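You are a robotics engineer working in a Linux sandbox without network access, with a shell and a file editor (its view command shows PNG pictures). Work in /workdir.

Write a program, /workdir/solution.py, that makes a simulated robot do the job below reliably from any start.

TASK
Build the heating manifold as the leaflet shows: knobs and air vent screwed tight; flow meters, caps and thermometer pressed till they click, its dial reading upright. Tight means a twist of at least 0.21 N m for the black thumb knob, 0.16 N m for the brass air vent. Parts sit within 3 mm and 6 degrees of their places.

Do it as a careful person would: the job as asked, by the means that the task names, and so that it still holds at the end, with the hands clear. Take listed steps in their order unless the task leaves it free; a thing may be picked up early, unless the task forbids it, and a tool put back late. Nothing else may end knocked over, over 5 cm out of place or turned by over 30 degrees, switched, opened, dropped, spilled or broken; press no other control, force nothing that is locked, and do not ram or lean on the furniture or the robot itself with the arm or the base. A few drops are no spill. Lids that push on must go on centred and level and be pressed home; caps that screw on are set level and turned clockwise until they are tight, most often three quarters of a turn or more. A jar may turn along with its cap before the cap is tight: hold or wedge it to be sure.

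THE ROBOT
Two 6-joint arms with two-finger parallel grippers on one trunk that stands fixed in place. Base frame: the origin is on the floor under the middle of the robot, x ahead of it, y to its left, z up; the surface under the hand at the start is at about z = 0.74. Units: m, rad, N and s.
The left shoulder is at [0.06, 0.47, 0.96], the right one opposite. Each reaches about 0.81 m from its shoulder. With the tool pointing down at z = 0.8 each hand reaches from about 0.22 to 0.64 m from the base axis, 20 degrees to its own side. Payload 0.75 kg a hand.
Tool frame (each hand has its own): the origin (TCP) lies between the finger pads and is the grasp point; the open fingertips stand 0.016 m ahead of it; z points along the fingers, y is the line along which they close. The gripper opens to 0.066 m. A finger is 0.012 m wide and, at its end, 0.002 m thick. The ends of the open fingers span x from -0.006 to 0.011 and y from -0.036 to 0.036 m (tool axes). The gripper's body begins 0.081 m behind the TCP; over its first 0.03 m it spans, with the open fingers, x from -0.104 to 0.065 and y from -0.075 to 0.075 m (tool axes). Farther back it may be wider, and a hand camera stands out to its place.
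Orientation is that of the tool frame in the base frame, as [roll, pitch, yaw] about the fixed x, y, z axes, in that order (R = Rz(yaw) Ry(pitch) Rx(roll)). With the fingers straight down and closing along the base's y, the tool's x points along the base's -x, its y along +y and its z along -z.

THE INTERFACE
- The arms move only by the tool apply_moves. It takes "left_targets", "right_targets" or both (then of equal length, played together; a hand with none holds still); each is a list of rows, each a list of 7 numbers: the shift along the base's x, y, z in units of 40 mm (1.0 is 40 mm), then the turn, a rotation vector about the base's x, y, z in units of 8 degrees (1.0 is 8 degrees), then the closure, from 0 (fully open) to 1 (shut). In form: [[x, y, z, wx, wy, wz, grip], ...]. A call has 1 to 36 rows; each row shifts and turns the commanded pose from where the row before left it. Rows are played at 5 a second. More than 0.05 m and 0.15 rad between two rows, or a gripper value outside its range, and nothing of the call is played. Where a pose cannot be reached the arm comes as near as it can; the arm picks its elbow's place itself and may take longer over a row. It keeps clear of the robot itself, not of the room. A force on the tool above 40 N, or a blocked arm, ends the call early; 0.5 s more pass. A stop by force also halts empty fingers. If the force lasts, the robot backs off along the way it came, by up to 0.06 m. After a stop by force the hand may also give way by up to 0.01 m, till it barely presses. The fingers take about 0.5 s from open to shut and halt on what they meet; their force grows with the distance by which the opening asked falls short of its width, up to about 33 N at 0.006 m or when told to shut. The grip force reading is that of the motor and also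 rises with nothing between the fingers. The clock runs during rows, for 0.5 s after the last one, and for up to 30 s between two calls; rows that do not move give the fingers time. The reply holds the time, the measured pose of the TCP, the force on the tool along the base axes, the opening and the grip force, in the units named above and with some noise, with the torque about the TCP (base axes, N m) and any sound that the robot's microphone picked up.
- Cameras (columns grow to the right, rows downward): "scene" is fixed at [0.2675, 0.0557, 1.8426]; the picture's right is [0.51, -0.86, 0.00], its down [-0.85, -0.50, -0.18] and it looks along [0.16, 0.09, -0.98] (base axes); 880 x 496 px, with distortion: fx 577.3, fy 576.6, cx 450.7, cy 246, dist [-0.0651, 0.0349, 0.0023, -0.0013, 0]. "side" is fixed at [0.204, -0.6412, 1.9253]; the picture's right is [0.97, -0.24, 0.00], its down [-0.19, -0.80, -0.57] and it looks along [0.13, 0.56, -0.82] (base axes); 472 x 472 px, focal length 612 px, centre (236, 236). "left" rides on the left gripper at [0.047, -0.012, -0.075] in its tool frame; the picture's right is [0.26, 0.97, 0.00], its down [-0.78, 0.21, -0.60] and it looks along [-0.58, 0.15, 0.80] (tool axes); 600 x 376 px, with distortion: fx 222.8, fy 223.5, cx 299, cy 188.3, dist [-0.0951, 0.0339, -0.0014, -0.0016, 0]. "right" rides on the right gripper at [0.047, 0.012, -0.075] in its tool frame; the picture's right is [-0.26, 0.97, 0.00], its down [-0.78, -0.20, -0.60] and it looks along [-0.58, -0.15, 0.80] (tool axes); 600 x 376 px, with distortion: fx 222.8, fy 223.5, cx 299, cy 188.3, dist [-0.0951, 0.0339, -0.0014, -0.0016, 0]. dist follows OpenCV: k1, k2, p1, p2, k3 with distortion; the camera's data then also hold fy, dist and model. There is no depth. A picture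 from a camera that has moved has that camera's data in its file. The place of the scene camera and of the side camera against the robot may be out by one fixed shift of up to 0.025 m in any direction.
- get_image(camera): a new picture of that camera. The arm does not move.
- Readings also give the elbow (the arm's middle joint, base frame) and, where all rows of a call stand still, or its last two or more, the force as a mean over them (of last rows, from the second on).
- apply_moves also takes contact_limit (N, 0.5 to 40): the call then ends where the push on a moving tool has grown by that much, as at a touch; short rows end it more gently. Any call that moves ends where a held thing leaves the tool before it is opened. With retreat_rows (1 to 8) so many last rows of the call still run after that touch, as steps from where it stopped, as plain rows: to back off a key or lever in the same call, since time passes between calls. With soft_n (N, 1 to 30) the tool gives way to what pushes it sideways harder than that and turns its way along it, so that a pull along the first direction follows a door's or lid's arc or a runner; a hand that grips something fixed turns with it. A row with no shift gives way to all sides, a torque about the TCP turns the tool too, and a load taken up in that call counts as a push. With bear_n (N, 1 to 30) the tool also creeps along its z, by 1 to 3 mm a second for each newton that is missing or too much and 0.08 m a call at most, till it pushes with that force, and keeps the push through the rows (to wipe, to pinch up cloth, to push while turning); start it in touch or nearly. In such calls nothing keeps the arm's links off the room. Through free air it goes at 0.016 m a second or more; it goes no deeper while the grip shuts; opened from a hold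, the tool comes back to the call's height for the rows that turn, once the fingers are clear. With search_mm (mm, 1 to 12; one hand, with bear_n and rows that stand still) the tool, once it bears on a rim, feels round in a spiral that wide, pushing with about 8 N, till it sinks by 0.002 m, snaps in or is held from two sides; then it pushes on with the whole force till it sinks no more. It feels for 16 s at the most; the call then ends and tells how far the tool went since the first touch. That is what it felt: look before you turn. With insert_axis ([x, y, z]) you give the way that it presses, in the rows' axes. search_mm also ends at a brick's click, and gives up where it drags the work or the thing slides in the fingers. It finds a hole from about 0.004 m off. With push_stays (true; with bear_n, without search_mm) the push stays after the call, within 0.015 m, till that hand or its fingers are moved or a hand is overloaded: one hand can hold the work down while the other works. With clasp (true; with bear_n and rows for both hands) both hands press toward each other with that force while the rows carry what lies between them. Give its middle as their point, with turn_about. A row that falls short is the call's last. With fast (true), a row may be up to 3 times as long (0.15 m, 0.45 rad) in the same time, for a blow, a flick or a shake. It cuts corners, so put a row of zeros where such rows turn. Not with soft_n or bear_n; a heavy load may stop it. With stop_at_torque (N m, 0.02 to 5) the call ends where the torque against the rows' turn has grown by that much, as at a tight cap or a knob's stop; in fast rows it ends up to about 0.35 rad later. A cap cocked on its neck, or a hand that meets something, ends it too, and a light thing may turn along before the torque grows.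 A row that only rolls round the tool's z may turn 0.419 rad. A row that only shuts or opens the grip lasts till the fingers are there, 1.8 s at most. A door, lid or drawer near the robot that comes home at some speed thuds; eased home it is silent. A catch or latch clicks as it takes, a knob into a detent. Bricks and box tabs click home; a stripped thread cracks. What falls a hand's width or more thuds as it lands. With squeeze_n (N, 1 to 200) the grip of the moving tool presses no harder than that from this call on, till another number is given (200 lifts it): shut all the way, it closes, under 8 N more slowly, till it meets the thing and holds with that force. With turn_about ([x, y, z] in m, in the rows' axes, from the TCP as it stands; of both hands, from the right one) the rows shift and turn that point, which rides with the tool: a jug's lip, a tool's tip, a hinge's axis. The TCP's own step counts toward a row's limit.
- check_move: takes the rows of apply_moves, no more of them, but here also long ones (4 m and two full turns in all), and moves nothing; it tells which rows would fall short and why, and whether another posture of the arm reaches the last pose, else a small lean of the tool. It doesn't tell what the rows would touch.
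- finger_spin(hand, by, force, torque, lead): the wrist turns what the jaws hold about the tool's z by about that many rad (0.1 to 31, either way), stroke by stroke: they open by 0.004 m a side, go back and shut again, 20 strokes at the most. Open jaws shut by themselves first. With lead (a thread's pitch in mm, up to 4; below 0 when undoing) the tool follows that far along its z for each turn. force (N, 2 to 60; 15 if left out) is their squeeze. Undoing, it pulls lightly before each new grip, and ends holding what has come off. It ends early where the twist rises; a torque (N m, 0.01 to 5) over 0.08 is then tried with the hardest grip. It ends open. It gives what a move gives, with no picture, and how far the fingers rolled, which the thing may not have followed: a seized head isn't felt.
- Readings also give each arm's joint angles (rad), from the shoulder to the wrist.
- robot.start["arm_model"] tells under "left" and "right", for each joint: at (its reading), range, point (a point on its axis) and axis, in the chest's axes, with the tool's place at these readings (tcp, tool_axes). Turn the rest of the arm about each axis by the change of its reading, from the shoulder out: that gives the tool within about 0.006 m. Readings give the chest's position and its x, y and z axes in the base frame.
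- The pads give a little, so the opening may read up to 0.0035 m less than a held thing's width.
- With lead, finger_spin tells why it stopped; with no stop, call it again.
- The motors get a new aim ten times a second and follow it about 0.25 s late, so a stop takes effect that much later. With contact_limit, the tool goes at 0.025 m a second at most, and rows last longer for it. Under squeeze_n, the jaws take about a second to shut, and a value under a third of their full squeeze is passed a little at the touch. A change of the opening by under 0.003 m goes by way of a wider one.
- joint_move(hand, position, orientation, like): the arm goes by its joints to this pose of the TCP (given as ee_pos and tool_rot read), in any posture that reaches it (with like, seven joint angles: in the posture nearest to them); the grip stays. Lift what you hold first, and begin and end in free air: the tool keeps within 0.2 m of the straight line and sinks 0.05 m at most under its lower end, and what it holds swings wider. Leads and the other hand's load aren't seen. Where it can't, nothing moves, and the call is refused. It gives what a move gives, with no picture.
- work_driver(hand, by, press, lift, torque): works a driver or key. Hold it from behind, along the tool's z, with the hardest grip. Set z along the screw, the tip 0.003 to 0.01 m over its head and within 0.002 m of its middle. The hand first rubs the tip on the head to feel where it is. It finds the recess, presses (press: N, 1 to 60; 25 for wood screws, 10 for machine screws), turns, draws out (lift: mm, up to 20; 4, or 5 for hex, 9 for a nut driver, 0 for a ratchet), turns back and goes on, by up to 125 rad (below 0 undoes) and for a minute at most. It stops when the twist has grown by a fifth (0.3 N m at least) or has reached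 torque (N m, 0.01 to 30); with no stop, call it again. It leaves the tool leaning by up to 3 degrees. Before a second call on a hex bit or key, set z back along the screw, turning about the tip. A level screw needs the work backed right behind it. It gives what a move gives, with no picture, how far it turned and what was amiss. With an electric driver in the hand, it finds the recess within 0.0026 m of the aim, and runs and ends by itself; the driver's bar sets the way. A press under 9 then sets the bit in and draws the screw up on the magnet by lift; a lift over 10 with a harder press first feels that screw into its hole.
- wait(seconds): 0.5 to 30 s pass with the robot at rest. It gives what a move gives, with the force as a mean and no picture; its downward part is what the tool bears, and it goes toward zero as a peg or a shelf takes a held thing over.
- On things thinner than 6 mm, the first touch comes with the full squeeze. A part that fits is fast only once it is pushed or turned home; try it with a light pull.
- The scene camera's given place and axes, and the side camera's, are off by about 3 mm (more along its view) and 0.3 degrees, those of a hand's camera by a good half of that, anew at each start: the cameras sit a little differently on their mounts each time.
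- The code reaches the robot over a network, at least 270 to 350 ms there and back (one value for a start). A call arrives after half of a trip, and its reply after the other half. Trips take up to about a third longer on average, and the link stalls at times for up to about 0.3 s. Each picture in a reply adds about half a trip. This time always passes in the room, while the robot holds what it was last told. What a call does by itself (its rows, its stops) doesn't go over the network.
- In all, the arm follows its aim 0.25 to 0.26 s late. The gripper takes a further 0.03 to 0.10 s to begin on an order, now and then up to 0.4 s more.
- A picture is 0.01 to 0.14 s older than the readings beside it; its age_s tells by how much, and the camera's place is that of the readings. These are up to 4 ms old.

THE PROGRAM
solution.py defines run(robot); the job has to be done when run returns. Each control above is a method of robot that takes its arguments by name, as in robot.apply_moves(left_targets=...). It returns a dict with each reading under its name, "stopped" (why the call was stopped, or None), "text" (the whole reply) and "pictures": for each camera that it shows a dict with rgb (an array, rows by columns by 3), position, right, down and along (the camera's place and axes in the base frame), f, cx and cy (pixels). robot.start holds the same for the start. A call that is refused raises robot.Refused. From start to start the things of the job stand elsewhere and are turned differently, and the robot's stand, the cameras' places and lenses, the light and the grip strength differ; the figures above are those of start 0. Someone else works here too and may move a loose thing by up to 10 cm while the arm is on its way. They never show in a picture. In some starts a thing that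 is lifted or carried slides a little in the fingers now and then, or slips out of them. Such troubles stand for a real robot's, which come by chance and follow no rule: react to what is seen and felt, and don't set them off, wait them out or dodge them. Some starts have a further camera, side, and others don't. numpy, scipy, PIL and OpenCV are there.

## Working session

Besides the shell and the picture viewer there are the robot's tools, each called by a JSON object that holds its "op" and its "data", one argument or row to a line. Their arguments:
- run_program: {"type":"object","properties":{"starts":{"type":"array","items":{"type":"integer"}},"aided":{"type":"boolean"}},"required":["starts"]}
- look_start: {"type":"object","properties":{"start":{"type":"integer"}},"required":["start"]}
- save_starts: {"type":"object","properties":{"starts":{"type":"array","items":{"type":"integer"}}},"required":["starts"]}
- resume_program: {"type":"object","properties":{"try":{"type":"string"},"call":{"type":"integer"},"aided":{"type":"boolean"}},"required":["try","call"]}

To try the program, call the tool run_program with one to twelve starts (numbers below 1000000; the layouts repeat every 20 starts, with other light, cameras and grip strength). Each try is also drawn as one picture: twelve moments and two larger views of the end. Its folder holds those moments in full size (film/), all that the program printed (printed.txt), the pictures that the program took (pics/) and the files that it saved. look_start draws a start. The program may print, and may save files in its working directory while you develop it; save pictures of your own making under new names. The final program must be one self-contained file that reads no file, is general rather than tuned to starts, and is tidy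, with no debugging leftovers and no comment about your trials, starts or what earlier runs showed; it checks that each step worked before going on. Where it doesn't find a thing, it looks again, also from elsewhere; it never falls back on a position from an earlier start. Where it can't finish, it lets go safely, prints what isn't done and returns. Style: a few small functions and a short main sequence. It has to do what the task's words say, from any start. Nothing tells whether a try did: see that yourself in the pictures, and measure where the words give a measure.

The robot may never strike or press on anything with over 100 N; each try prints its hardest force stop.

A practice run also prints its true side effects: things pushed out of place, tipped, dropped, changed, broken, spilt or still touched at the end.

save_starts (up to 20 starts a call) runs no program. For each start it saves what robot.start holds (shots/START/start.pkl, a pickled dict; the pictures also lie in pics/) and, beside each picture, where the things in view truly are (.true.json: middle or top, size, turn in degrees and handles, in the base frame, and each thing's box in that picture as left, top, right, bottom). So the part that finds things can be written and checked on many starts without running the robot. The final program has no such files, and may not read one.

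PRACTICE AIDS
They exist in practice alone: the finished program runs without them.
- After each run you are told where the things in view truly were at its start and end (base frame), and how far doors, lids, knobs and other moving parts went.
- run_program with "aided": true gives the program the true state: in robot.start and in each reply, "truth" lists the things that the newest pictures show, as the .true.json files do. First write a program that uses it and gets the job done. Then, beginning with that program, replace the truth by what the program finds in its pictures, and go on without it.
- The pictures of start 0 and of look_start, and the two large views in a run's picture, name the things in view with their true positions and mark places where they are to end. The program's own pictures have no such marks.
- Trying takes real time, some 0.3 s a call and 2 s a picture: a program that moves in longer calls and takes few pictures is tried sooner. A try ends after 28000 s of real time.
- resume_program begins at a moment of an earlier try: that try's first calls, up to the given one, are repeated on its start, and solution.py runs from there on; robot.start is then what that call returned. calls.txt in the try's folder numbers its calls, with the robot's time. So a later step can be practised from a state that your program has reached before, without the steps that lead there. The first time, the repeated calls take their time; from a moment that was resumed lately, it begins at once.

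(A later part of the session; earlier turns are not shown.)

View /workdir/v/a.png

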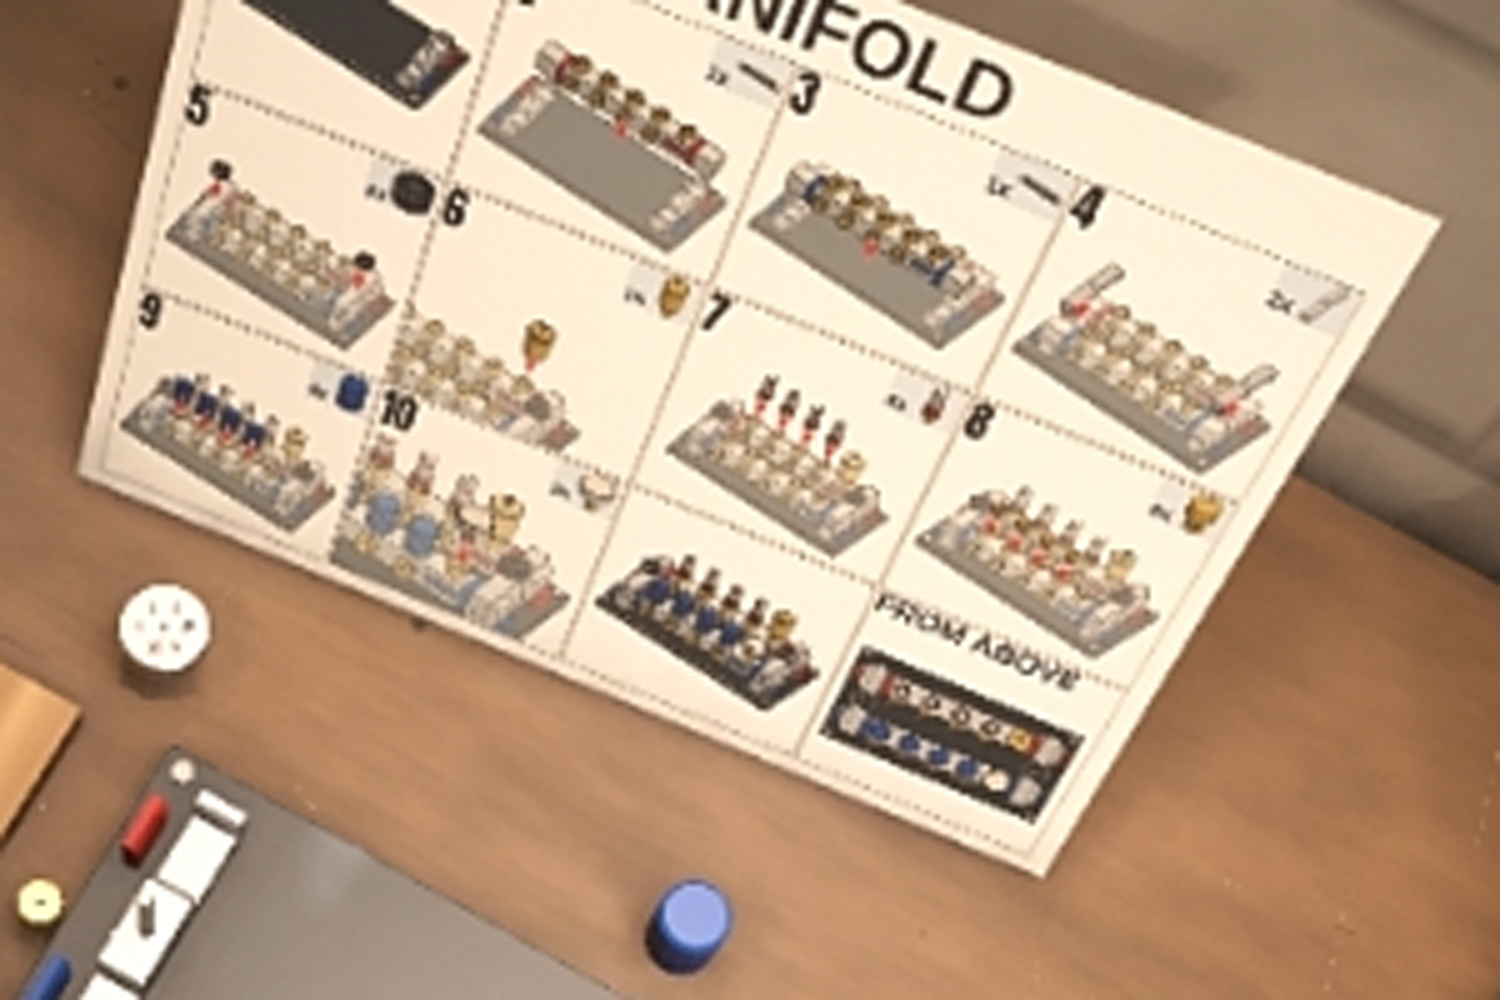

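View /workdir/v/b.png

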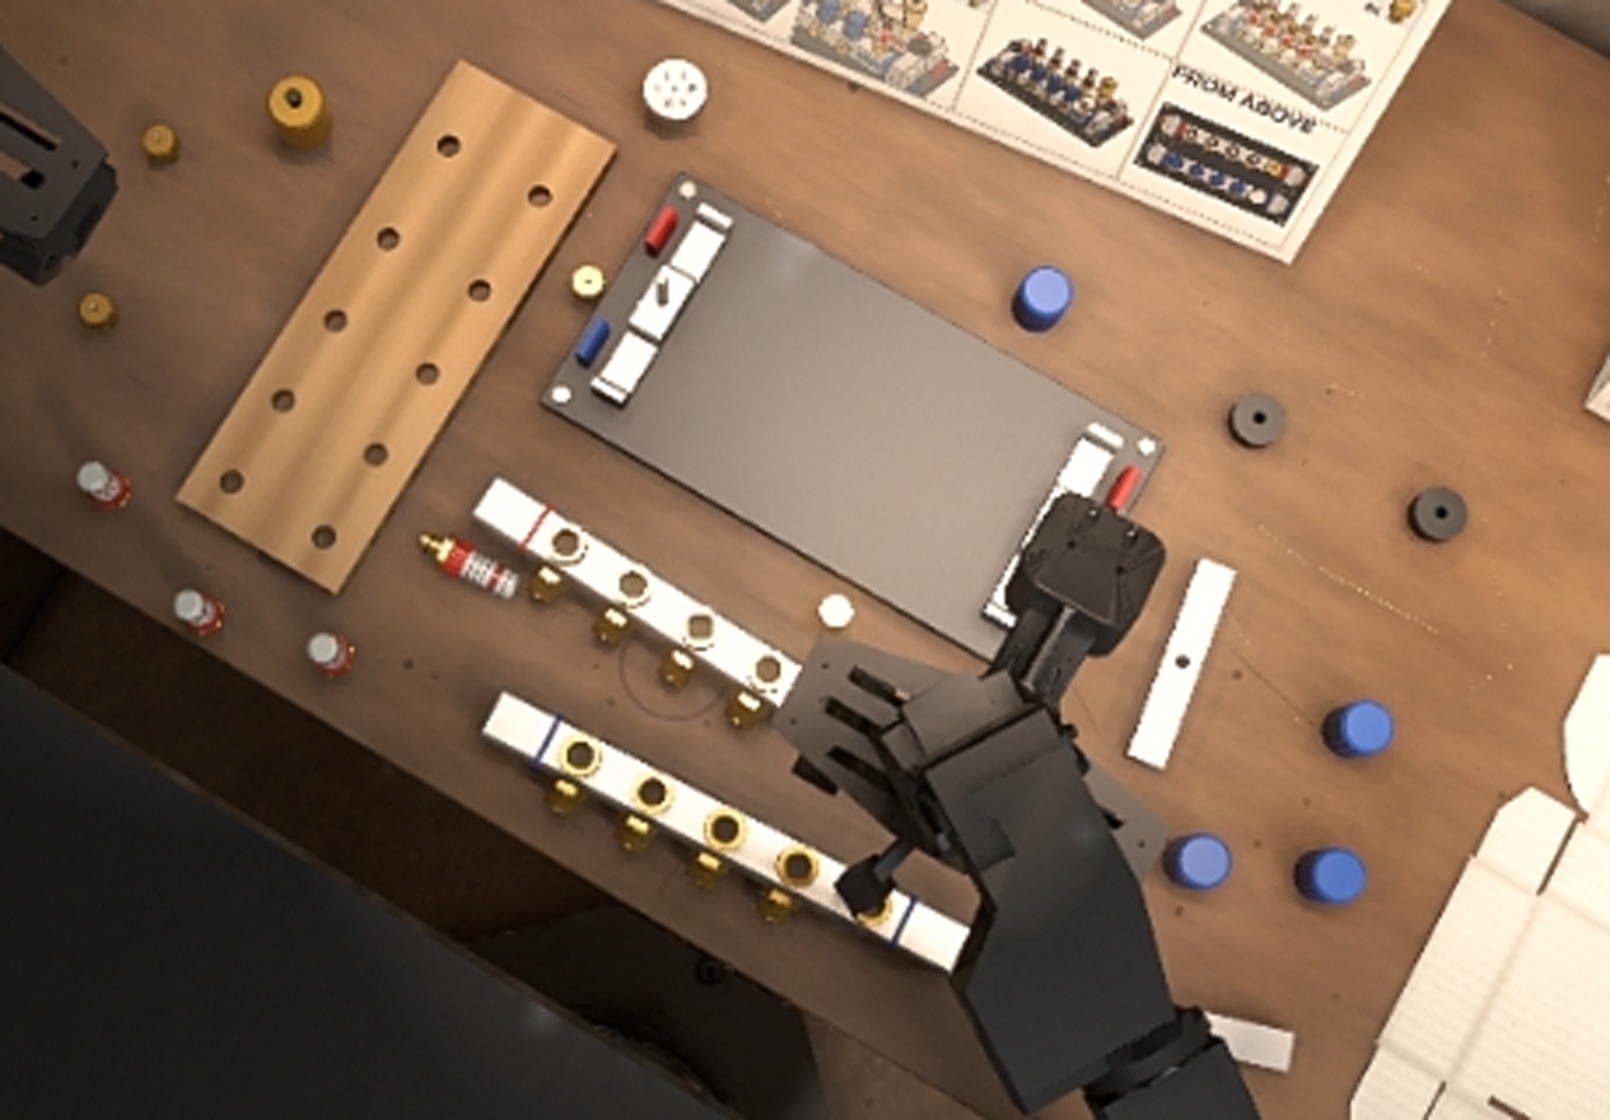

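View /workdir/v/scenes0.png

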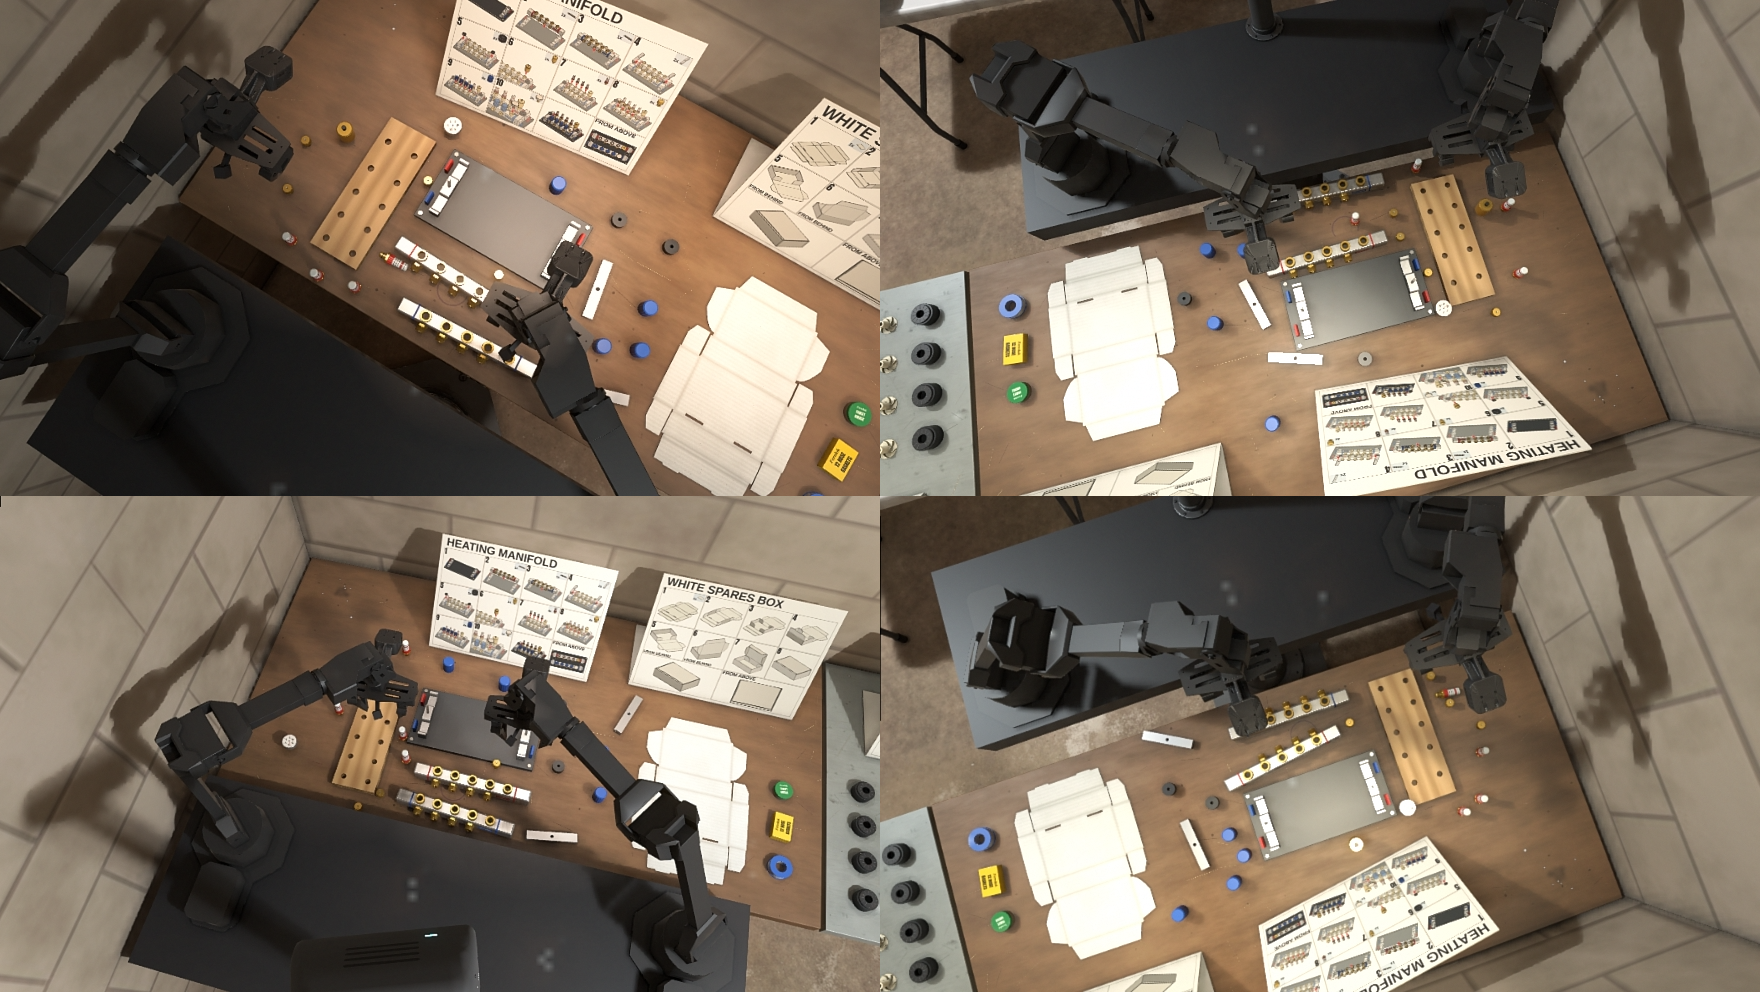

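View /workdir/v/scenes4.png

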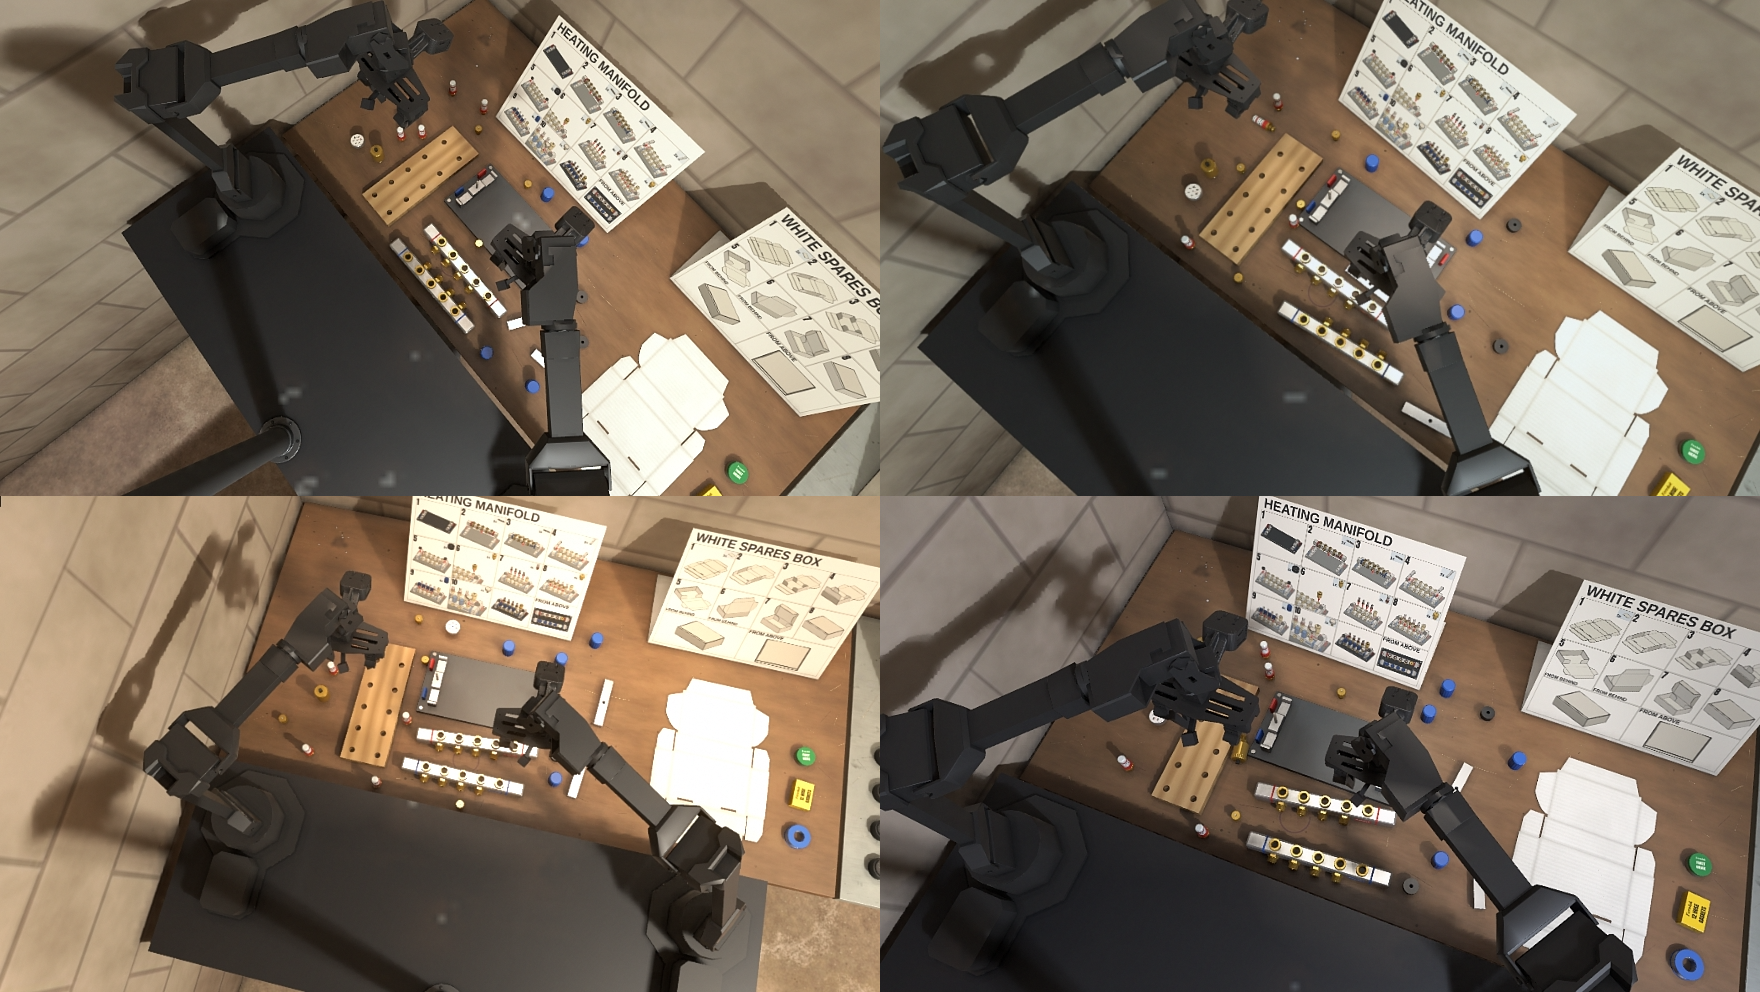

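View /workdir/v/scenes8.png

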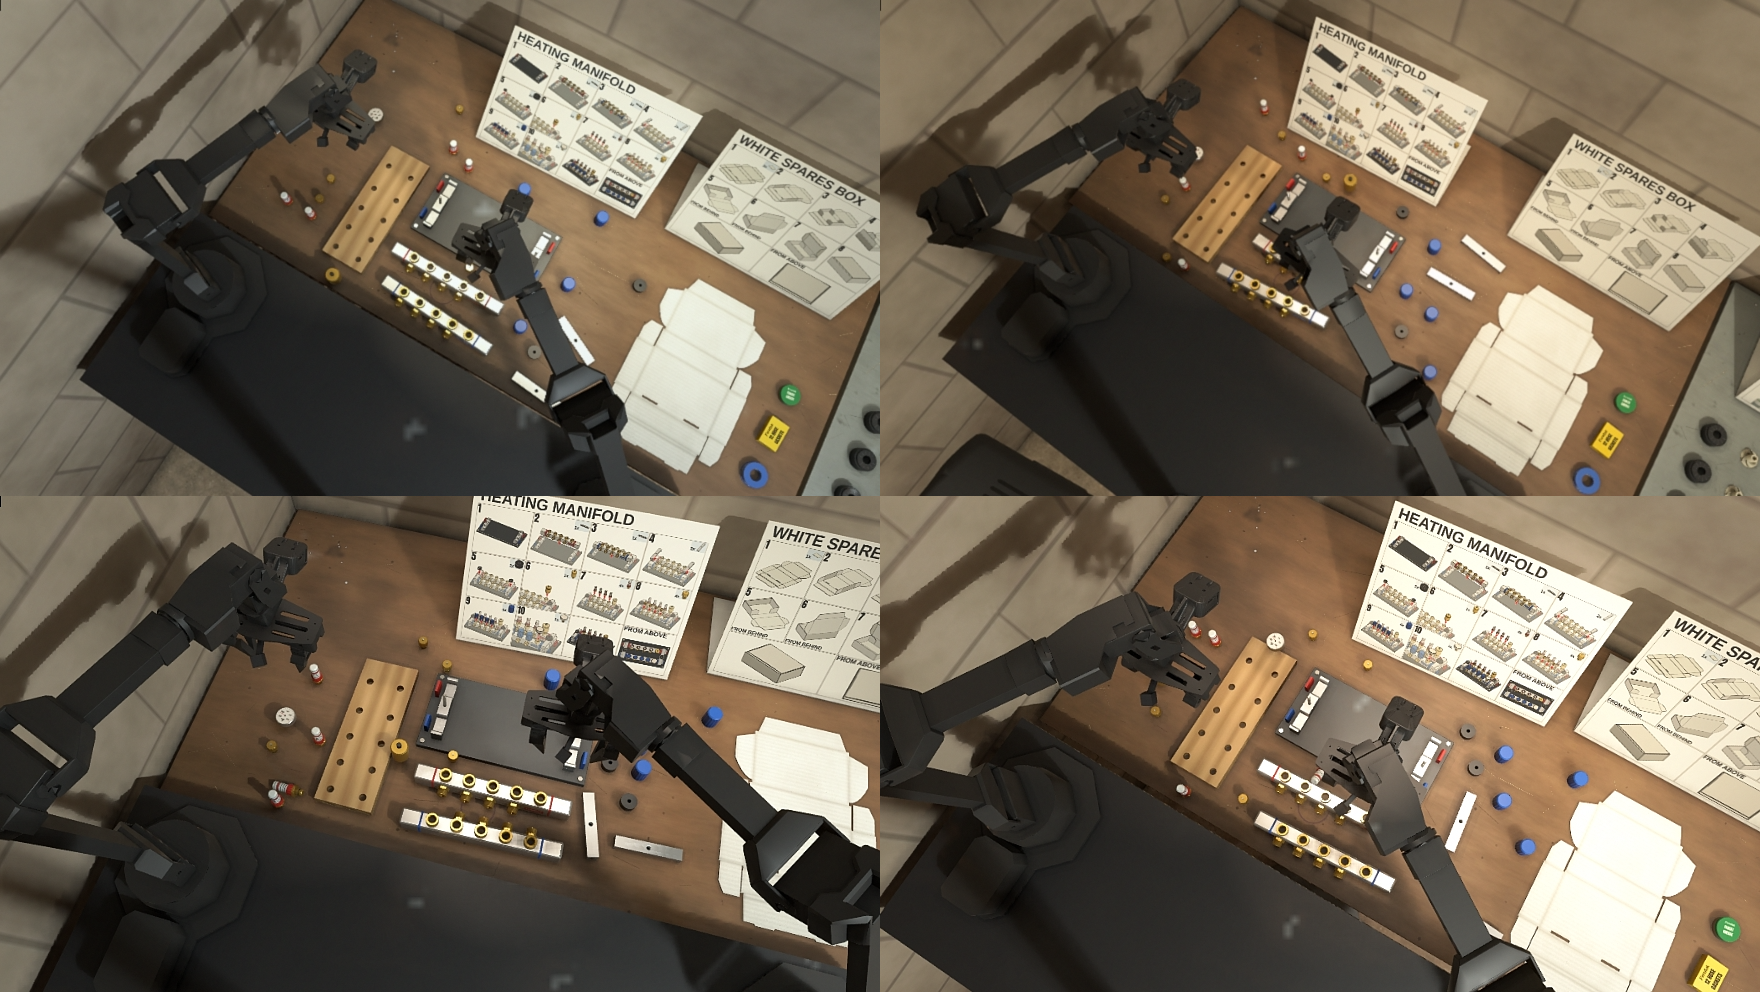

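```bash
cd /workdir; python3 -c "
import json,glob,pickle
for s in range(20):
    st=pickle.load(open(f'shots/{s}/start.pkl','rb'))
    T={}
    for f in glob.glob(f'shots/{s}/pics/*.true.json'):
        j=json.load(open(f))
        for t in j['things']:
            T[(t['name'],tuple(t['centre']))]=t
    print('START',s,list(st['pictures']),st['pictures']['scene']['position'],st['pictures']['scene']['f'],len(T), st['left_ee_pos'],st['right_ee_pos'],st['chest position'])
    if s<4:
      for k in sorted(T):
        t=T[k]; print('   ',t['name'],t['centre'],t['size'],t['yaw'],t['tilt'],[x for x in t if x not in ('name','centre','size','yaw','tilt','box','foot_top_z')])
"
```

```text
START 0 ['scene', 'right', 'left', 'side'] [0.2675 0.0557 1.8426] 577.3 16 [0.3565, 0.4362, 1.0536] [0.3512, -0.0274, 0.9805] [0.0, 0.0, 0.9599]
    black thumb knob [0.64, -0.092, 0.749] [0.029, 0.029, 0.019] -36.0 0 []
    black thumb knob [0.644, -0.203, 0.749] [0.029, 0.029, 0.019] 107.0 0 []
    blue valve cap [0.41, -0.175, 0.757] [0.028, 0.028, 0.035] -148.0 0 []
    blue valve cap [0.515, -0.217, 0.757] [0.028, 0.028, 0.035] -168.0 0 []
    blue valve cap [0.639, 0.044, 0.757] [0.028, 0.028, 0.035] -170.0 0 []
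    blue-banded return bar [0.29, 0.049, 0.762] [0.28, 0.045, 0.044] -86.0 0 []
    brass valve insert [0.367, 0.492, 0.754] [0.019, 0.019, 0.029] -83.0 0 []
    brass valve insert [0.428, 0.056, 0.754] [0.019, 0.019, 0.029] -10.0 0 []
    brass valve insert [0.468, 0.516, 0.754] [0.019, 0.019, 0.029] -95.0 0 []
    brass valve insert [0.518, 0.265, 0.754] [0.019, 0.019, 0.029] -8.0 0 []
    clamp bridge [0.331, -0.21, 0.747] [0.02, 0.116, 0.015] 17.0 0 []
    clamp bridge [0.5, -0.119, 0.747] [0.02, 0.116, 0.015] 98.0 0 []
    flow meter [0.255, 0.349, 0.769] [0.023, 0.02, 0.058] 24.0 0 []
    flow meter [0.271, 0.276, 0.769] [0.023, 0.02, 0.058] 14.0 0 []
    flow meter [0.286, 0.43, 0.769] [0.023, 0.02, 0.058] -91.0 0 []
    red-banded supply bar [0.374, 0.113, 0.762] [0.28, 0.045, 0.044] -92.0 0 []
START 1 ['scene', 'right', 'left', 'side'] [ 0.6199 -0.0472  1.7708] 463.2 16 [0.3311, 0.2545, 1.0591] [0.3365, -0.1038, 0.9817] [-0.0001, -0.0, 0.9601]
    black thumb knob [0.384, -0.319, 0.749] [0.029, 0.029, 0.019] 87.0 0 []
    black thumb knob [0.607, 0.031, 0.749] [0.029, 0.029, 0.019] -157.0 0 []
    blue valve cap [0.312, -0.167, 0.757] [0.028, 0.028, 0.035] -35.0 0 []
    blue valve cap [0.454, -0.262, 0.757] [0.028, 0.028, 0.035] -171.0 0 []
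    blue valve cap [0.684, -0.187, 0.757] [0.028, 0.028, 0.035] -162.0 0 []
    blue-banded return bar [0.227, 0.042, 0.762] [0.28, 0.045, 0.044] 88.0 0 []
    brass valve insert [0.309, 0.182, 0.754] [0.019, 0.019, 0.029] -111.0 0 []
    brass valve insert [0.367, 0.18, 0.754] [0.019, 0.019, 0.029] -12.0 0 []
    brass valve insert [0.462, 0.216, 0.754] [0.019, 0.019, 0.029] 87.0 0 []
    brass valve insert [0.584, 0.334, 0.754] [0.019, 0.019, 0.029] -177.0 0 []
    clamp bridge [0.434, -0.172, 0.747] [0.02, 0.116, 0.015] 106.0 0 []
    clamp bridge [0.568, -0.112, 0.747] [0.02, 0.116, 0.015] -17.0 0 []
    flow meter [0.214, 0.266, 0.769] [0.023, 0.02, 0.058] 23.0 0 []
    flow meter [0.304, 0.091, 0.769] [0.023, 0.02, 0.058] 135.0 0 []
    flow meter [0.515, 0.413, 0.769] [0.023, 0.02, 0.058] -92.0 0 []
    red-banded supply bar [0.372, 0.01, 0.762] [0.28, 0.045, 0.044] 92.0 0 []
START 2 ['scene', 'right', 'left', 'side'] [-0.1818 -0.0686  2.1588] 630.9 16 [0.3495, 0.2288, 1.0122] [0.3469, -0.0599, 1.0206] [0.0001, -0.0, 0.9599]
    black thumb knob [0.422, -0.164, 0.749] [0.029, 0.029, 0.019] -26.0 0 []
    black thumb knob [0.588, -0.142, 0.749] [0.029, 0.029, 0.019] 99.0 0 []
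    blue valve cap [0.48, -0.261, 0.757] [0.028, 0.028, 0.035] -117.0 0 []
    blue valve cap [0.611, 0.008, 0.757] [0.028, 0.028, 0.035] 142.0 0 []
    blue valve cap [0.632, 0.159, 0.757] [0.028, 0.028, 0.035] 14.0 0 []
    blue-banded return bar [0.242, 0.049, 0.762] [0.28, 0.045, 0.044] -94.0 0 []
    brass valve insert [0.208, 0.268, 0.754] [0.019, 0.019, 0.029] 51.0 0 []
    brass valve insert [0.253, 0.228, 0.754] [0.019, 0.019, 0.029] -71.0 0 []
    brass valve insert [0.391, -0.019, 0.754] [0.019, 0.019, 0.029] -132.0 0 []
    brass valve insert [0.605, 0.33, 0.754] [0.019, 0.019, 0.029] -6.0 0 []
    clamp bridge [0.249, -0.18, 0.747] [0.02, 0.116, 0.015] 10.0 0 []
    clamp bridge [0.605, -0.311, 0.747] [0.02, 0.116, 0.015] -111.0 0 []
    flow meter [0.351, 0.194, 0.769] [0.023, 0.02, 0.058] -91.0 0 []
    flow meter [0.408, 0.217, 0.769] [0.023, 0.02, 0.058] -159.0 0 []
    flow meter [0.437, 0.39, 0.769] [0.023, 0.02, 0.058] -171.0 0 []
    red-banded supply bar [0.322, 0.026, 0.762] [0.28, 0.045, 0.044] -91.0 0 []
START 3 ['scene', 'right', 'left', 'side'] [0.5205 0.0693 1.8478] 483.6 16 [0.3553, 0.3232, 1.0798] [0.288, -0.0057, 1.0488] [-0.0001, -0.0, 0.9598]
    black thumb knob [0.384, -0.259, 0.749] [0.029, 0.029, 0.019] 173.0 0 []
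    black thumb knob [0.445, -0.176, 0.749] [0.029, 0.029, 0.019] -81.0 0 []
    blue valve cap [0.524, -0.159, 0.757] [0.028, 0.028, 0.035] -115.0 0 []
    blue valve cap [0.577, -0.142, 0.757] [0.028, 0.028, 0.035] 128.0 0 []
    blue valve cap [0.626, -0.181, 0.757] [0.028, 0.028, 0.035] -179.0 0 []
    blue-banded return bar [0.306, 0.05, 0.762] [0.28, 0.045, 0.044] -90.0 0 []
    brass valve insert [0.332, 0.383, 0.754] [0.019, 0.019, 0.029] -138.0 0 []
    brass valve insert [0.374, 0.172, 0.754] [0.019, 0.019, 0.029] 180.0 0 []
    brass valve insert [0.405, 0.402, 0.754] [0.019, 0.019, 0.029] 64.0 0 []
    brass valve insert [0.475, 0.452, 0.754] [0.019, 0.019, 0.029] 6.0 0 []
    clamp bridge [0.276, -0.23, 0.747] [0.02, 0.116, 0.015] -30.0 0 []
    clamp bridge [0.52, -0.241, 0.747] [0.02, 0.116, 0.015] 97.0 0 []
    flow meter [0.38, 0.409, 0.75] [0.023, 0.02, 0.058] -14.0 95 []
    flow meter [0.532, 0.43, 0.769] [0.023, 0.02, 0.058] -173.0 0 []
    flow meter [0.643, 0.345, 0.769] [0.023, 0.02, 0.058] 153.0 0 []
    red-banded supply bar [0.394, 0.005, 0.762] [0.28, 0.045, 0.044] -82.0 0 []
START 4 ['scene', 'right', 'left', 'side'] [ 0.1854 -0.1     1.781 ] 433.1 16 [0.3645, 0.2881, 1.1064] [0.3471, -0.0631, 1.0273] [-0.0, 0.0001, 0.96]
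START 5 ['scene', 'right', 'left', 'side'] [ 0.2036 -0.0555  1.7736] 496.5 16 [0.4226, 0.3464, 1.0634] [0.3507, -0.0333, 0.9805] [-0.0001, -0.0001, 0.96]
START 6 ['scene', 'right', 'left', 'side'] [-0.0132  0.0121  2.157 ] 630.9 16 [0.3769, 0.3057, 1.0649] [0.2841, -0.0492, 1.0591] [-0.0002, -0.0001, 0.9599]
START 7 ['scene', 'right', 'left', 'side'] [ 0.0774 -0.0832  1.7844] 541.3 16 [0.3112, 0.1667, 1.0948] [0.3458, -0.0661, 0.9808] [-0.0, -0.0001, 0.9601]
START 8 ['scene', 'right', 'left', 'side'] [ 0.075  -0.0864  2.1389] 630.9 16 [0.4206, 0.3527, 1.0535] [0.3523, -0.0039, 0.9798] [0.0, -0.0, 0.96]
START 9 ['scene', 'right', 'left', 'side'] [ 0.0167 -0.205   2.1365] 630.9 16 [0.3111, 0.3604, 1.0817] [0.2883, 0.0067, 1.05] [0.0, 0.0001, 0.9598]
START 10 ['scene', 'right', 'left', 'side'] [-0.0604  0.023   1.8061] 630.9 16 [0.355, 0.3814, 1.0411] [0.3492, -0.0477, 0.9806] [0.0, 0.0, 0.96]
START 11 ['scene', 'right', 'left', 'side'] [ 0.1993 -0.0488  1.8535] 584.7 16 [0.3341, 0.2914, 1.0658] [0.3515, -0.0141, 0.98] [-0.0001, -0.0001, 0.96]
START 12 ['scene', 'right', 'left', 'side'] [0.0687 0.142  1.7643] 507.8 16 [0.331, 0.3304, 1.0492] [0.2888, 0.0079, 1.0455] [-0.0, 0.0, 0.9599]
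START 13 ['scene', 'right', 'left', 'side'] [ 0.0293 -0.1169  2.1386] 630.9 16 [0.348, 0.3469, 1.1123] [0.3479, -0.0569, 1.0015] [-0.0001, -0.0, 0.9597]
START 14 ['scene', 'right', 'left', 'side'] [ 0.0475 -0.2238  2.119 ] 626.2 16 [0.3458, 0.3466, 1.0333] [0.3524, 0.0044, 0.9803] [0.0, -0.0, 0.9599]
START 15 ['scene', 'right', 'left', 'side'] [ 0.1987 -0.0539  1.761 ] 449.6 16 [0.3827, 0.383, 1.1018] [0.3506, -0.0283, 0.98] [0.0, 0.0001, 0.96]
START 16 ['scene', 'right', 'left', 'side'] [-0.082   0.0372  2.0903] 630.9 16 [0.3665, 0.3787, 1.0428] [0.2874, -0.0231, 1.0383] [-0.0, 0.0, 0.9602]
START 17 ['scene', 'right', 'left', 'side'] [-0.1012  0.0609  2.136 ] 630.9 16 [0.3453, 0.2354, 1.0222] [0.3514, -0.0365, 1.0262] [-0.0001, 0.0, 0.9603]
START 18 ['scene', 'right', 'left', 'side'] [ 0.2534 -0.0267  1.8617] 532.7 16 [0.3433, 0.2389, 1.0985] [0.3504, -0.036, 0.9802] [0.0002, -0.0, 0.96]
START 19 ['scene', 'right', 'left', 'side'] [0.2186 0.4329 1.8305] 527.3 16 [0.3218, 0.4184, 1.0509] [0.3522, -0.0102, 0.9797] [0.0001, 0.0001, 0.9602]
```

```bash
cd /workdir; cat > solution.py <<'EOF'
import numpy as np, pickle
from scipy.spatial.transform import Rotation as Rot
LOG=[]
def pose(r,h): return np.array(r[h+'_ee_pos']), Rot.from_euler('xyz',r[h+'_tool_rot']).as_matrix()
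DOWN=np.diag([-1.,1,-1])
def down(yaw=0,pitch=0): return Rot.from_euler('z',yaw,degrees=True).as_matrix()@Rot.from_euler('y',pitch,degrees=True).as_matrix()@DOWN
def run(robot):
    r=robot.start
    print({k:v for k,v in r.items() if k not in('pictures','text','arm_model')})
    cmd={h:pose(r,h) for h in('left','right')}
    def go(h,p,R,g=0):
        nonlocal r
        p0,R0=cmd[h]
        d=np.array(p)-p0; w=Rot.from_matrix(R@R0.T).as_rotvec()
        n=int(max(np.ceil(np.linalg.norm(d)/0.03),np.ceil(np.linalg.norm(w)/0.12),1))
        rows=[[*(d/n/0.04),*(np.degrees(w)/n/8),g]]*n+[[0,0,0,0,0,0,g]]*2
        r=robot.apply_moves(**{h+'_targets':[list(map(float,x)) for x in rows]})
        cmd[h]=(np.array(p),R)
        q,Q=pose(r,h)
        print(h,p,'err mm',np.round((q-p)*1000,1),'rot',np.round(np.degrees(Rot.from_matrix(Q@R.T).as_rotvec()),2),r['stopped'],r['clock'],list(r['pictures']))
        LOG.append(r)
        return r
    def look(c):
        x=robot.get_image(camera=c); LOG.append(x); return x
    go('left',[0.30,0.55,1.05],down(0))
    print(r['text']); print(r.keys())
    go('right',[0.30,-0.50,1.05],down(0))
    x=look('scene'); print(x['text'],x.keys())
    go('right',[0.50,-0.1,1.0],down(20,-40))
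    go('right',[0.60,0.0,0.95],down(30,-70)); look('right')
    go('right',[0.50,-0.1,1.0],down(20,-40))
    go('right',[0.45,-0.1,0.88],down(0)); look('right')
    go('right',[0.45,-0.05,0.82],down(0)); look('right')
    go('right',[0.45,-0.05,0.82],down(90)); look('right')
    go('right',[0.35,-0.0,0.83],down(0)); look('right')
    go('right',[0.30,-0.40,1.0],down(0))
    go('left',[0.50,0.3,1.0],down(-20,-40))
    go('left',[0.62,0.2,0.93],down(-10,-80)); look('left')
    go('left',[0.50,0.3,1.0],down(-20,-40))
    go('left',[0.52,0.25,0.83],down(0)); look('left')
    go('left',[0.58,0.27,0.83],down(0)); look('left')
    go('left',[0.50,0.48,0.83],down(0)); look('left')
    go('left',[0.35,0.25,0.83],down(0)); look('left')
    go('left',[0.27,0.31,0.83],down(0)); look('left')
    pickle.dump(LOG,open('log.pkl','wb'))
EOF
```

```text
(no output)
```

{"op": "run_program", "data": {
  "starts": [0],
  "aided": true
}}

```text
start 0: the program ran to its end; ended at 63 s after 30 calls; force stops 0; side effects: none; picture: runs/002_start0/film.png
truly, at the start (base frame, m): red-banded supply bar middle [0.374, 0.113, 0.762], turned -92.0 degrees; blue-banded return bar middle [0.29, 0.049, 0.762], turned -86.0 degrees; clamp bridge middle [0.331, -0.21, 0.747], turned 17.0 degrees; clamp bridge middle [0.5, -0.119, 0.747], turned 98.0 degrees; brass valve insert middle [0.367, 0.492, 0.754], turned -83.0 degrees; brass valve insert middle [0.518, 0.265, 0.754], turned -8.0 degrees; brass valve insert middle [0.428, 0.056, 0.754], turned -10.0 degrees; brass valve insert middle [0.468, 0.516, 0.754], turned -95.0 degrees; black thumb knob middle [0.644, -0.203, 0.749], turned 107.0 degrees; black thumb knob middle [0.64, -0.092, 0.749], turned -36.0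 degrees; flow meter middle [0.255, 0.349, 0.769], turned 24.0 degrees; blue valve cap middle [0.515, -0.217, 0.757], turned -168.0 degrees; flow meter middle [0.271, 0.276, 0.769], turned 14.0 degrees; blue valve cap middle [0.639, 0.044, 0.757], turned -170.0 degrees; flow meter middle [0.286, 0.43, 0.769], turned -91.0 degrees; blue valve cap middle [0.41, -0.175, 0.757], turned -148.0 degrees
truly, at the end (base frame, m): red-banded supply bar middle [0.374, 0.113, 0.762], turned -92.0 degrees; blue-banded return bar middle [0.29, 0.049, 0.762], turned -86.0 degrees; clamp bridge middle [0.331, -0.21, 0.747], turned 17.0 degrees; clamp bridge middle [0.5, -0.119, 0.747], turned 98.0 degrees; brass valve insert middle [0.367, 0.492, 0.754], turned -83.0 degrees; brass valve insert middle [0.518, 0.265, 0.754], turned -8.0 degrees; brass valve insert middle [0.428, 0.056, 0.754], turned -10.0 degrees; brass valve insert middle [0.468, 0.516, 0.754], turned -95.0 degrees; black thumb knob middle [0.644, -0.203, 0.749], turned 107.0 degrees; black thumb knob middle [0.64, -0.092, 0.749], turned -36.0 degrees; flow meter middle [0.255, 0.349, 0.769], turned 24.0 degrees; blue valve cap middle [0.515, -0.217, 0.757], turned -168.0 degrees; flow meter middle [0.271, 0.276, 0.769], turned 14.0 degrees; blue valve cap middle [0.639, 0.044, 0.757], turned -170.0 degrees; flow meter middle [0.286, 0.43, 0.769], turned -91.0 degrees; blue valve cap middle [0.41, -0.175, 0.757], turned -148.0 degrees
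eft_elbow: [0.0187, 0.4578, 1.2597]
right_ee_pos: [0.3514, -0.0273, 0.9786]
right_tool_rot: [-3.126, -0.01, -3.136]
right_ft_force: [5.5, 8.4, 3.1]
right_mean force: [5.08, 7.71, 2.87]
right_moment: [-0.11, 0.23, -0.03]
right_gripper_width: 0.0661
right_grip_force: 0.0
right_joint angles: [0.988, 0.677, 0.0, 0.822, 0.002, 1.662, 0.983]
right_elbow: [0.1861, -0.2735, 1.1584]
left joints allow a turn about the tool's z of: [2.618, -3.316]
chest position: [0.0, 0.0, 0.9599]
chest axes: [[1.0, 0.0, 0.0], [0.0, 1.0, 0.0], [0.0, 0.0, 1.0]]
dict_keys(['stopped', 'text', 'clock', 'left_ee_pos', 'left_tool_rot', 'left_ft_force', 'left_mean force', 'left_moment', 'left_gripper_width', 'left_grip_force', 'left_joint angles', 'left_elbow', 'right_ee_pos', 'right_tool_rot', 'right_ft_force', 'right_mean force', 'right_moment', 'right_gripper_width', 'right_grip_force', 'right_joint angles', 'right_elbow', "left joints allow a turn about the tool's z of", 'chest position', 'chest axes', 'truth', 'pictures'])
right [0.3, -0.5, 1.05] err mm [0.  0.2 4. ] rot [ 1.07  0.69 -0.1 ] None 6.8 []
taken dict_keys(['stopped', 'text', 'taken', 'truth', 'pictures'])
right [0.5, -0.1, 1.0] err mm [-3.8 -2.3  1.4] rot [-0.05  0.85  0.58] None 11.9 []
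right [0.6, 0.0, 0.95] err mm [-0.6 -0.9  0.1] rot [-0.19  0.67  0.86] None 14.4 []
right [0.5, -0.1, 1.0] err mm [  1.3  -0.4 -10.6] rot [-0.49  1.23  0.7 ] None 17.6 []
right [0.45, -0.1, 0.88] err mm [-1.6 -0.8  3.3] rot [0.49 0.29 0.38] None 20.2 []
right [0.45, -0.05, 0.82] err mm [-0.4 -2.4  3.6] rot [0.49 0.29 0.2 ] None 22.7 []
right [0.45, -0.05, 0.82] err mm [-2.2 -2.1  4.1] rot [ 0.    1.81 -0.13] None 27.4 []
right [0.35, -0.0, 0.83] err mm [-2.  -4.1 -9.8] rot [-0.72  0.91  0.33] None 32.1 []
right [0.3, -0.4, 1.0] err mm [4.2 1.6 6.4] rot [1.01 0.12 0.09] None 37.0 []
left [0.5, 0.3, 1.0] err mm [-5.1  1.1 -3.2] rot [0.01 0.25 0.14] None 40.4 []
left [0.62, 0.2, 0.93] err mm [-2.4  3.3 -4.9] rot [ 0.33  0.77 -0.33] None 43.4 []
left [0.5, 0.3, 1.0] err mm [ -2.4   0.6 -12.3] rot [ 0.4   1.14 -0.22] None 46.9 []
left [0.52, 0.25, 0.83] err mm [-1.8  3.2 -0.3] rot [ 0.61 -0.12 -0.21] None 49.5 []
left [0.58, 0.27, 0.83] err mm [-4.3  1.2 -2.2] rot [0.32 0.12 0.15] None 51.9 []
left [0.5, 0.48, 0.83] err mm [ -4.3  -0.8 -10.1] rot [-0.09  1.2   0.09] None 55.4 []
left [0.35, 0.25, 0.83] err mm [-2.7  2.1 -6. ] rot [ 0.84  0.52 -0.04] None 59.4 []
left [0.27, 0.31, 0.83] err mm [-2.1  1.3  0.2] rot [0.49 0.23 0.2 ] None 62.0 []
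```

```bash
cd /workdir; ls -R runs/002_start0; cat runs/002_start0/calls.txt | head -20; head -30 runs/002_start0/printed.txt | cut -c1-600
```

```text
runs/002_start0:
calls.txt
film
film.png
log.pkl
pics
printed.txt
solution.py

runs/002_start0/film:
00_0s.png
01_7s.png
02_7s.png
03_15s.png
04_20s.png
05_28s.png
06_37s.png
07_44s.png
08_50s.png
09_56s.png
10_62s.png
11_63s.png

runs/002_start0/pics:
000_left.json
000_left.png
000_right.json
000_right.png
000_scene.json
000_scene.png
000_side.json
000_side.png
004_scene.json
004_scene.png
008_right.json
008_right.png
012_right.json
012_right.png
014_right.json
014_right.png
017_right.json
017_right.png
019_right.json
019_right.png
025_left.json
025_left.png
029_left.json
029_left.png
031_left.json
031_left.png
034_left.json
034_left.png
036_left.json
036_left.png
039_left.json
039_left.png
1 2.2 s apply_moves
2 6.8 s apply_moves
3 7.2 s get_image
4 11.9 s apply_moves
5 14.4 s apply_moves
6 14.9 s get_image
7 17.6 s apply_moves
8 20.2 s apply_moves
9 20.6 s get_image
10 22.7 s apply_moves
11 23.1 s get_image
12 27.4 s apply_moves
13 27.8 s get_image
14 32.1 s apply_moves
15 32.5 s get_image
16 37.0 s apply_moves
17 40.4 s apply_moves
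18 43.4 s apply_moves
19 43.8 s get_image
20 46.9 s apply_moves
{'stopped': None, 'clock': 0.0, 'left_ee_pos': [0.3565, 0.4362, 1.0536], 'left_tool_rot': [3.14, -0.009, 3.141], 'left_ft_force': [1.1, -0.3, -0.2], 'left_moment': [0.01, 0.01, 0.01], 'left_gripper_width': 0.0656, 'left_grip_force': 0.1, 'left_joint angles': [0.113, -0.194, 0.0, 1.808, 0.0, 1.539, 0.113], 'left_elbow': [0.0626, 0.4698, 1.2636], 'right_ee_pos': [0.3512, -0.0274, 0.9805], 'right_tool_rot': [-3.128, -0.01, -3.138], 'right_ft_force': [0.7, -0.6, 0.9], 'right_moment': [-0.01, 0.0, -0.02], 'right_gripper_width': 0.0661, 'right_grip_force': 0.2, 'right_joint angles': [0.988, 0.677, 0
left [0.3, 0.55, 1.05] err mm [0.5 1.4 0.1] rot [-0.38  0.17 -0.09] None 2.2 []
clock: 2.2
left_ee_pos: [0.3005, 0.5514, 1.0501]
left_tool_rot: [-3.135, -0.003, 3.14]
left_ft_force: [6.2, 1.0, 2.2]
left_mean force: [5.95, 1.64, 2.97]
left_moment: [0.03, 0.19, 0.01]
left_gripper_width: 0.0656
left_grip_force: 0.0
left_joint angles: [-0.33, -0.344, 0.0, 1.957, 0.005, 1.534, -0.332]
left_elbow: [0.0187, 0.4578, 1.2597]
right_ee_pos: [0.3514, -0.0273, 0.9786]
right_tool_rot: [-3.126, -0.01, -3.136]
right_ft_force: [5.5, 8.4, 3.1]
right_mean force: [5.08, 7.71, 2.87]
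right_moment: [-0.11, 0.23, -0.03]
right_gripper_width: 0.0661
right_grip_force: 0.0
right_joint angles: [0.988, 0.677, 0.0, 0.822, 0.002, 1.662, 0.983]
right_elbow: [0.1861, -0.2735, 1.1584]
left joints allow a turn about the tool's z of: [2.618, -3.316]
chest position: [0.0, 0.0, 0.9599]
chest axes: [[1.0, 0.0, 0.0], [0.0, 1.0, 0.0], [0.0, 0.0, 1.0]]
dict_keys(['stopped', 'text', 'clock', 'left_ee_pos', 'left_tool_rot', 'left_ft_force', 'left_mean force', 'left_moment', 'left_gripper_width', 'left_grip_force', 'left_joint angles', 'left_elbow', 'right_ee_pos', 'right_tool_rot', 'right_ft_force', 'right_mean force', 'right_moment', 'right_gripper_width', 'right_grip_force', 'right_joint angles', 'right_elbow', "left joints allow a turn about the tool's z of", 'chest position', 'chest axes', 'truth', 'pictures'])
right [0.3, -0.5, 1.05] err mm [0.  0.2 4. ] rot [ 1.07  0.69 -0.1 ] None 6.8 []
taken dict_keys(['stopped', 'text', 'taken', 'truth', 'pictures'])
right [0.5, -0.1, 1.0] err mm [-3.8 -2.3  1.4] rot [-0.05  0.85  0.58] None 11.9 []
right [0.6, 0.0, 0.95] err mm [-0.6 -0.9  0.1] rot [-0.19  0.67  0.86] None 14.4 []
right [0.5, -0.1, 1.0] err mm [  1.3  -0.4 -10.6] rot [-0.49  1.23  0.7 ] None 17.6 []
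```

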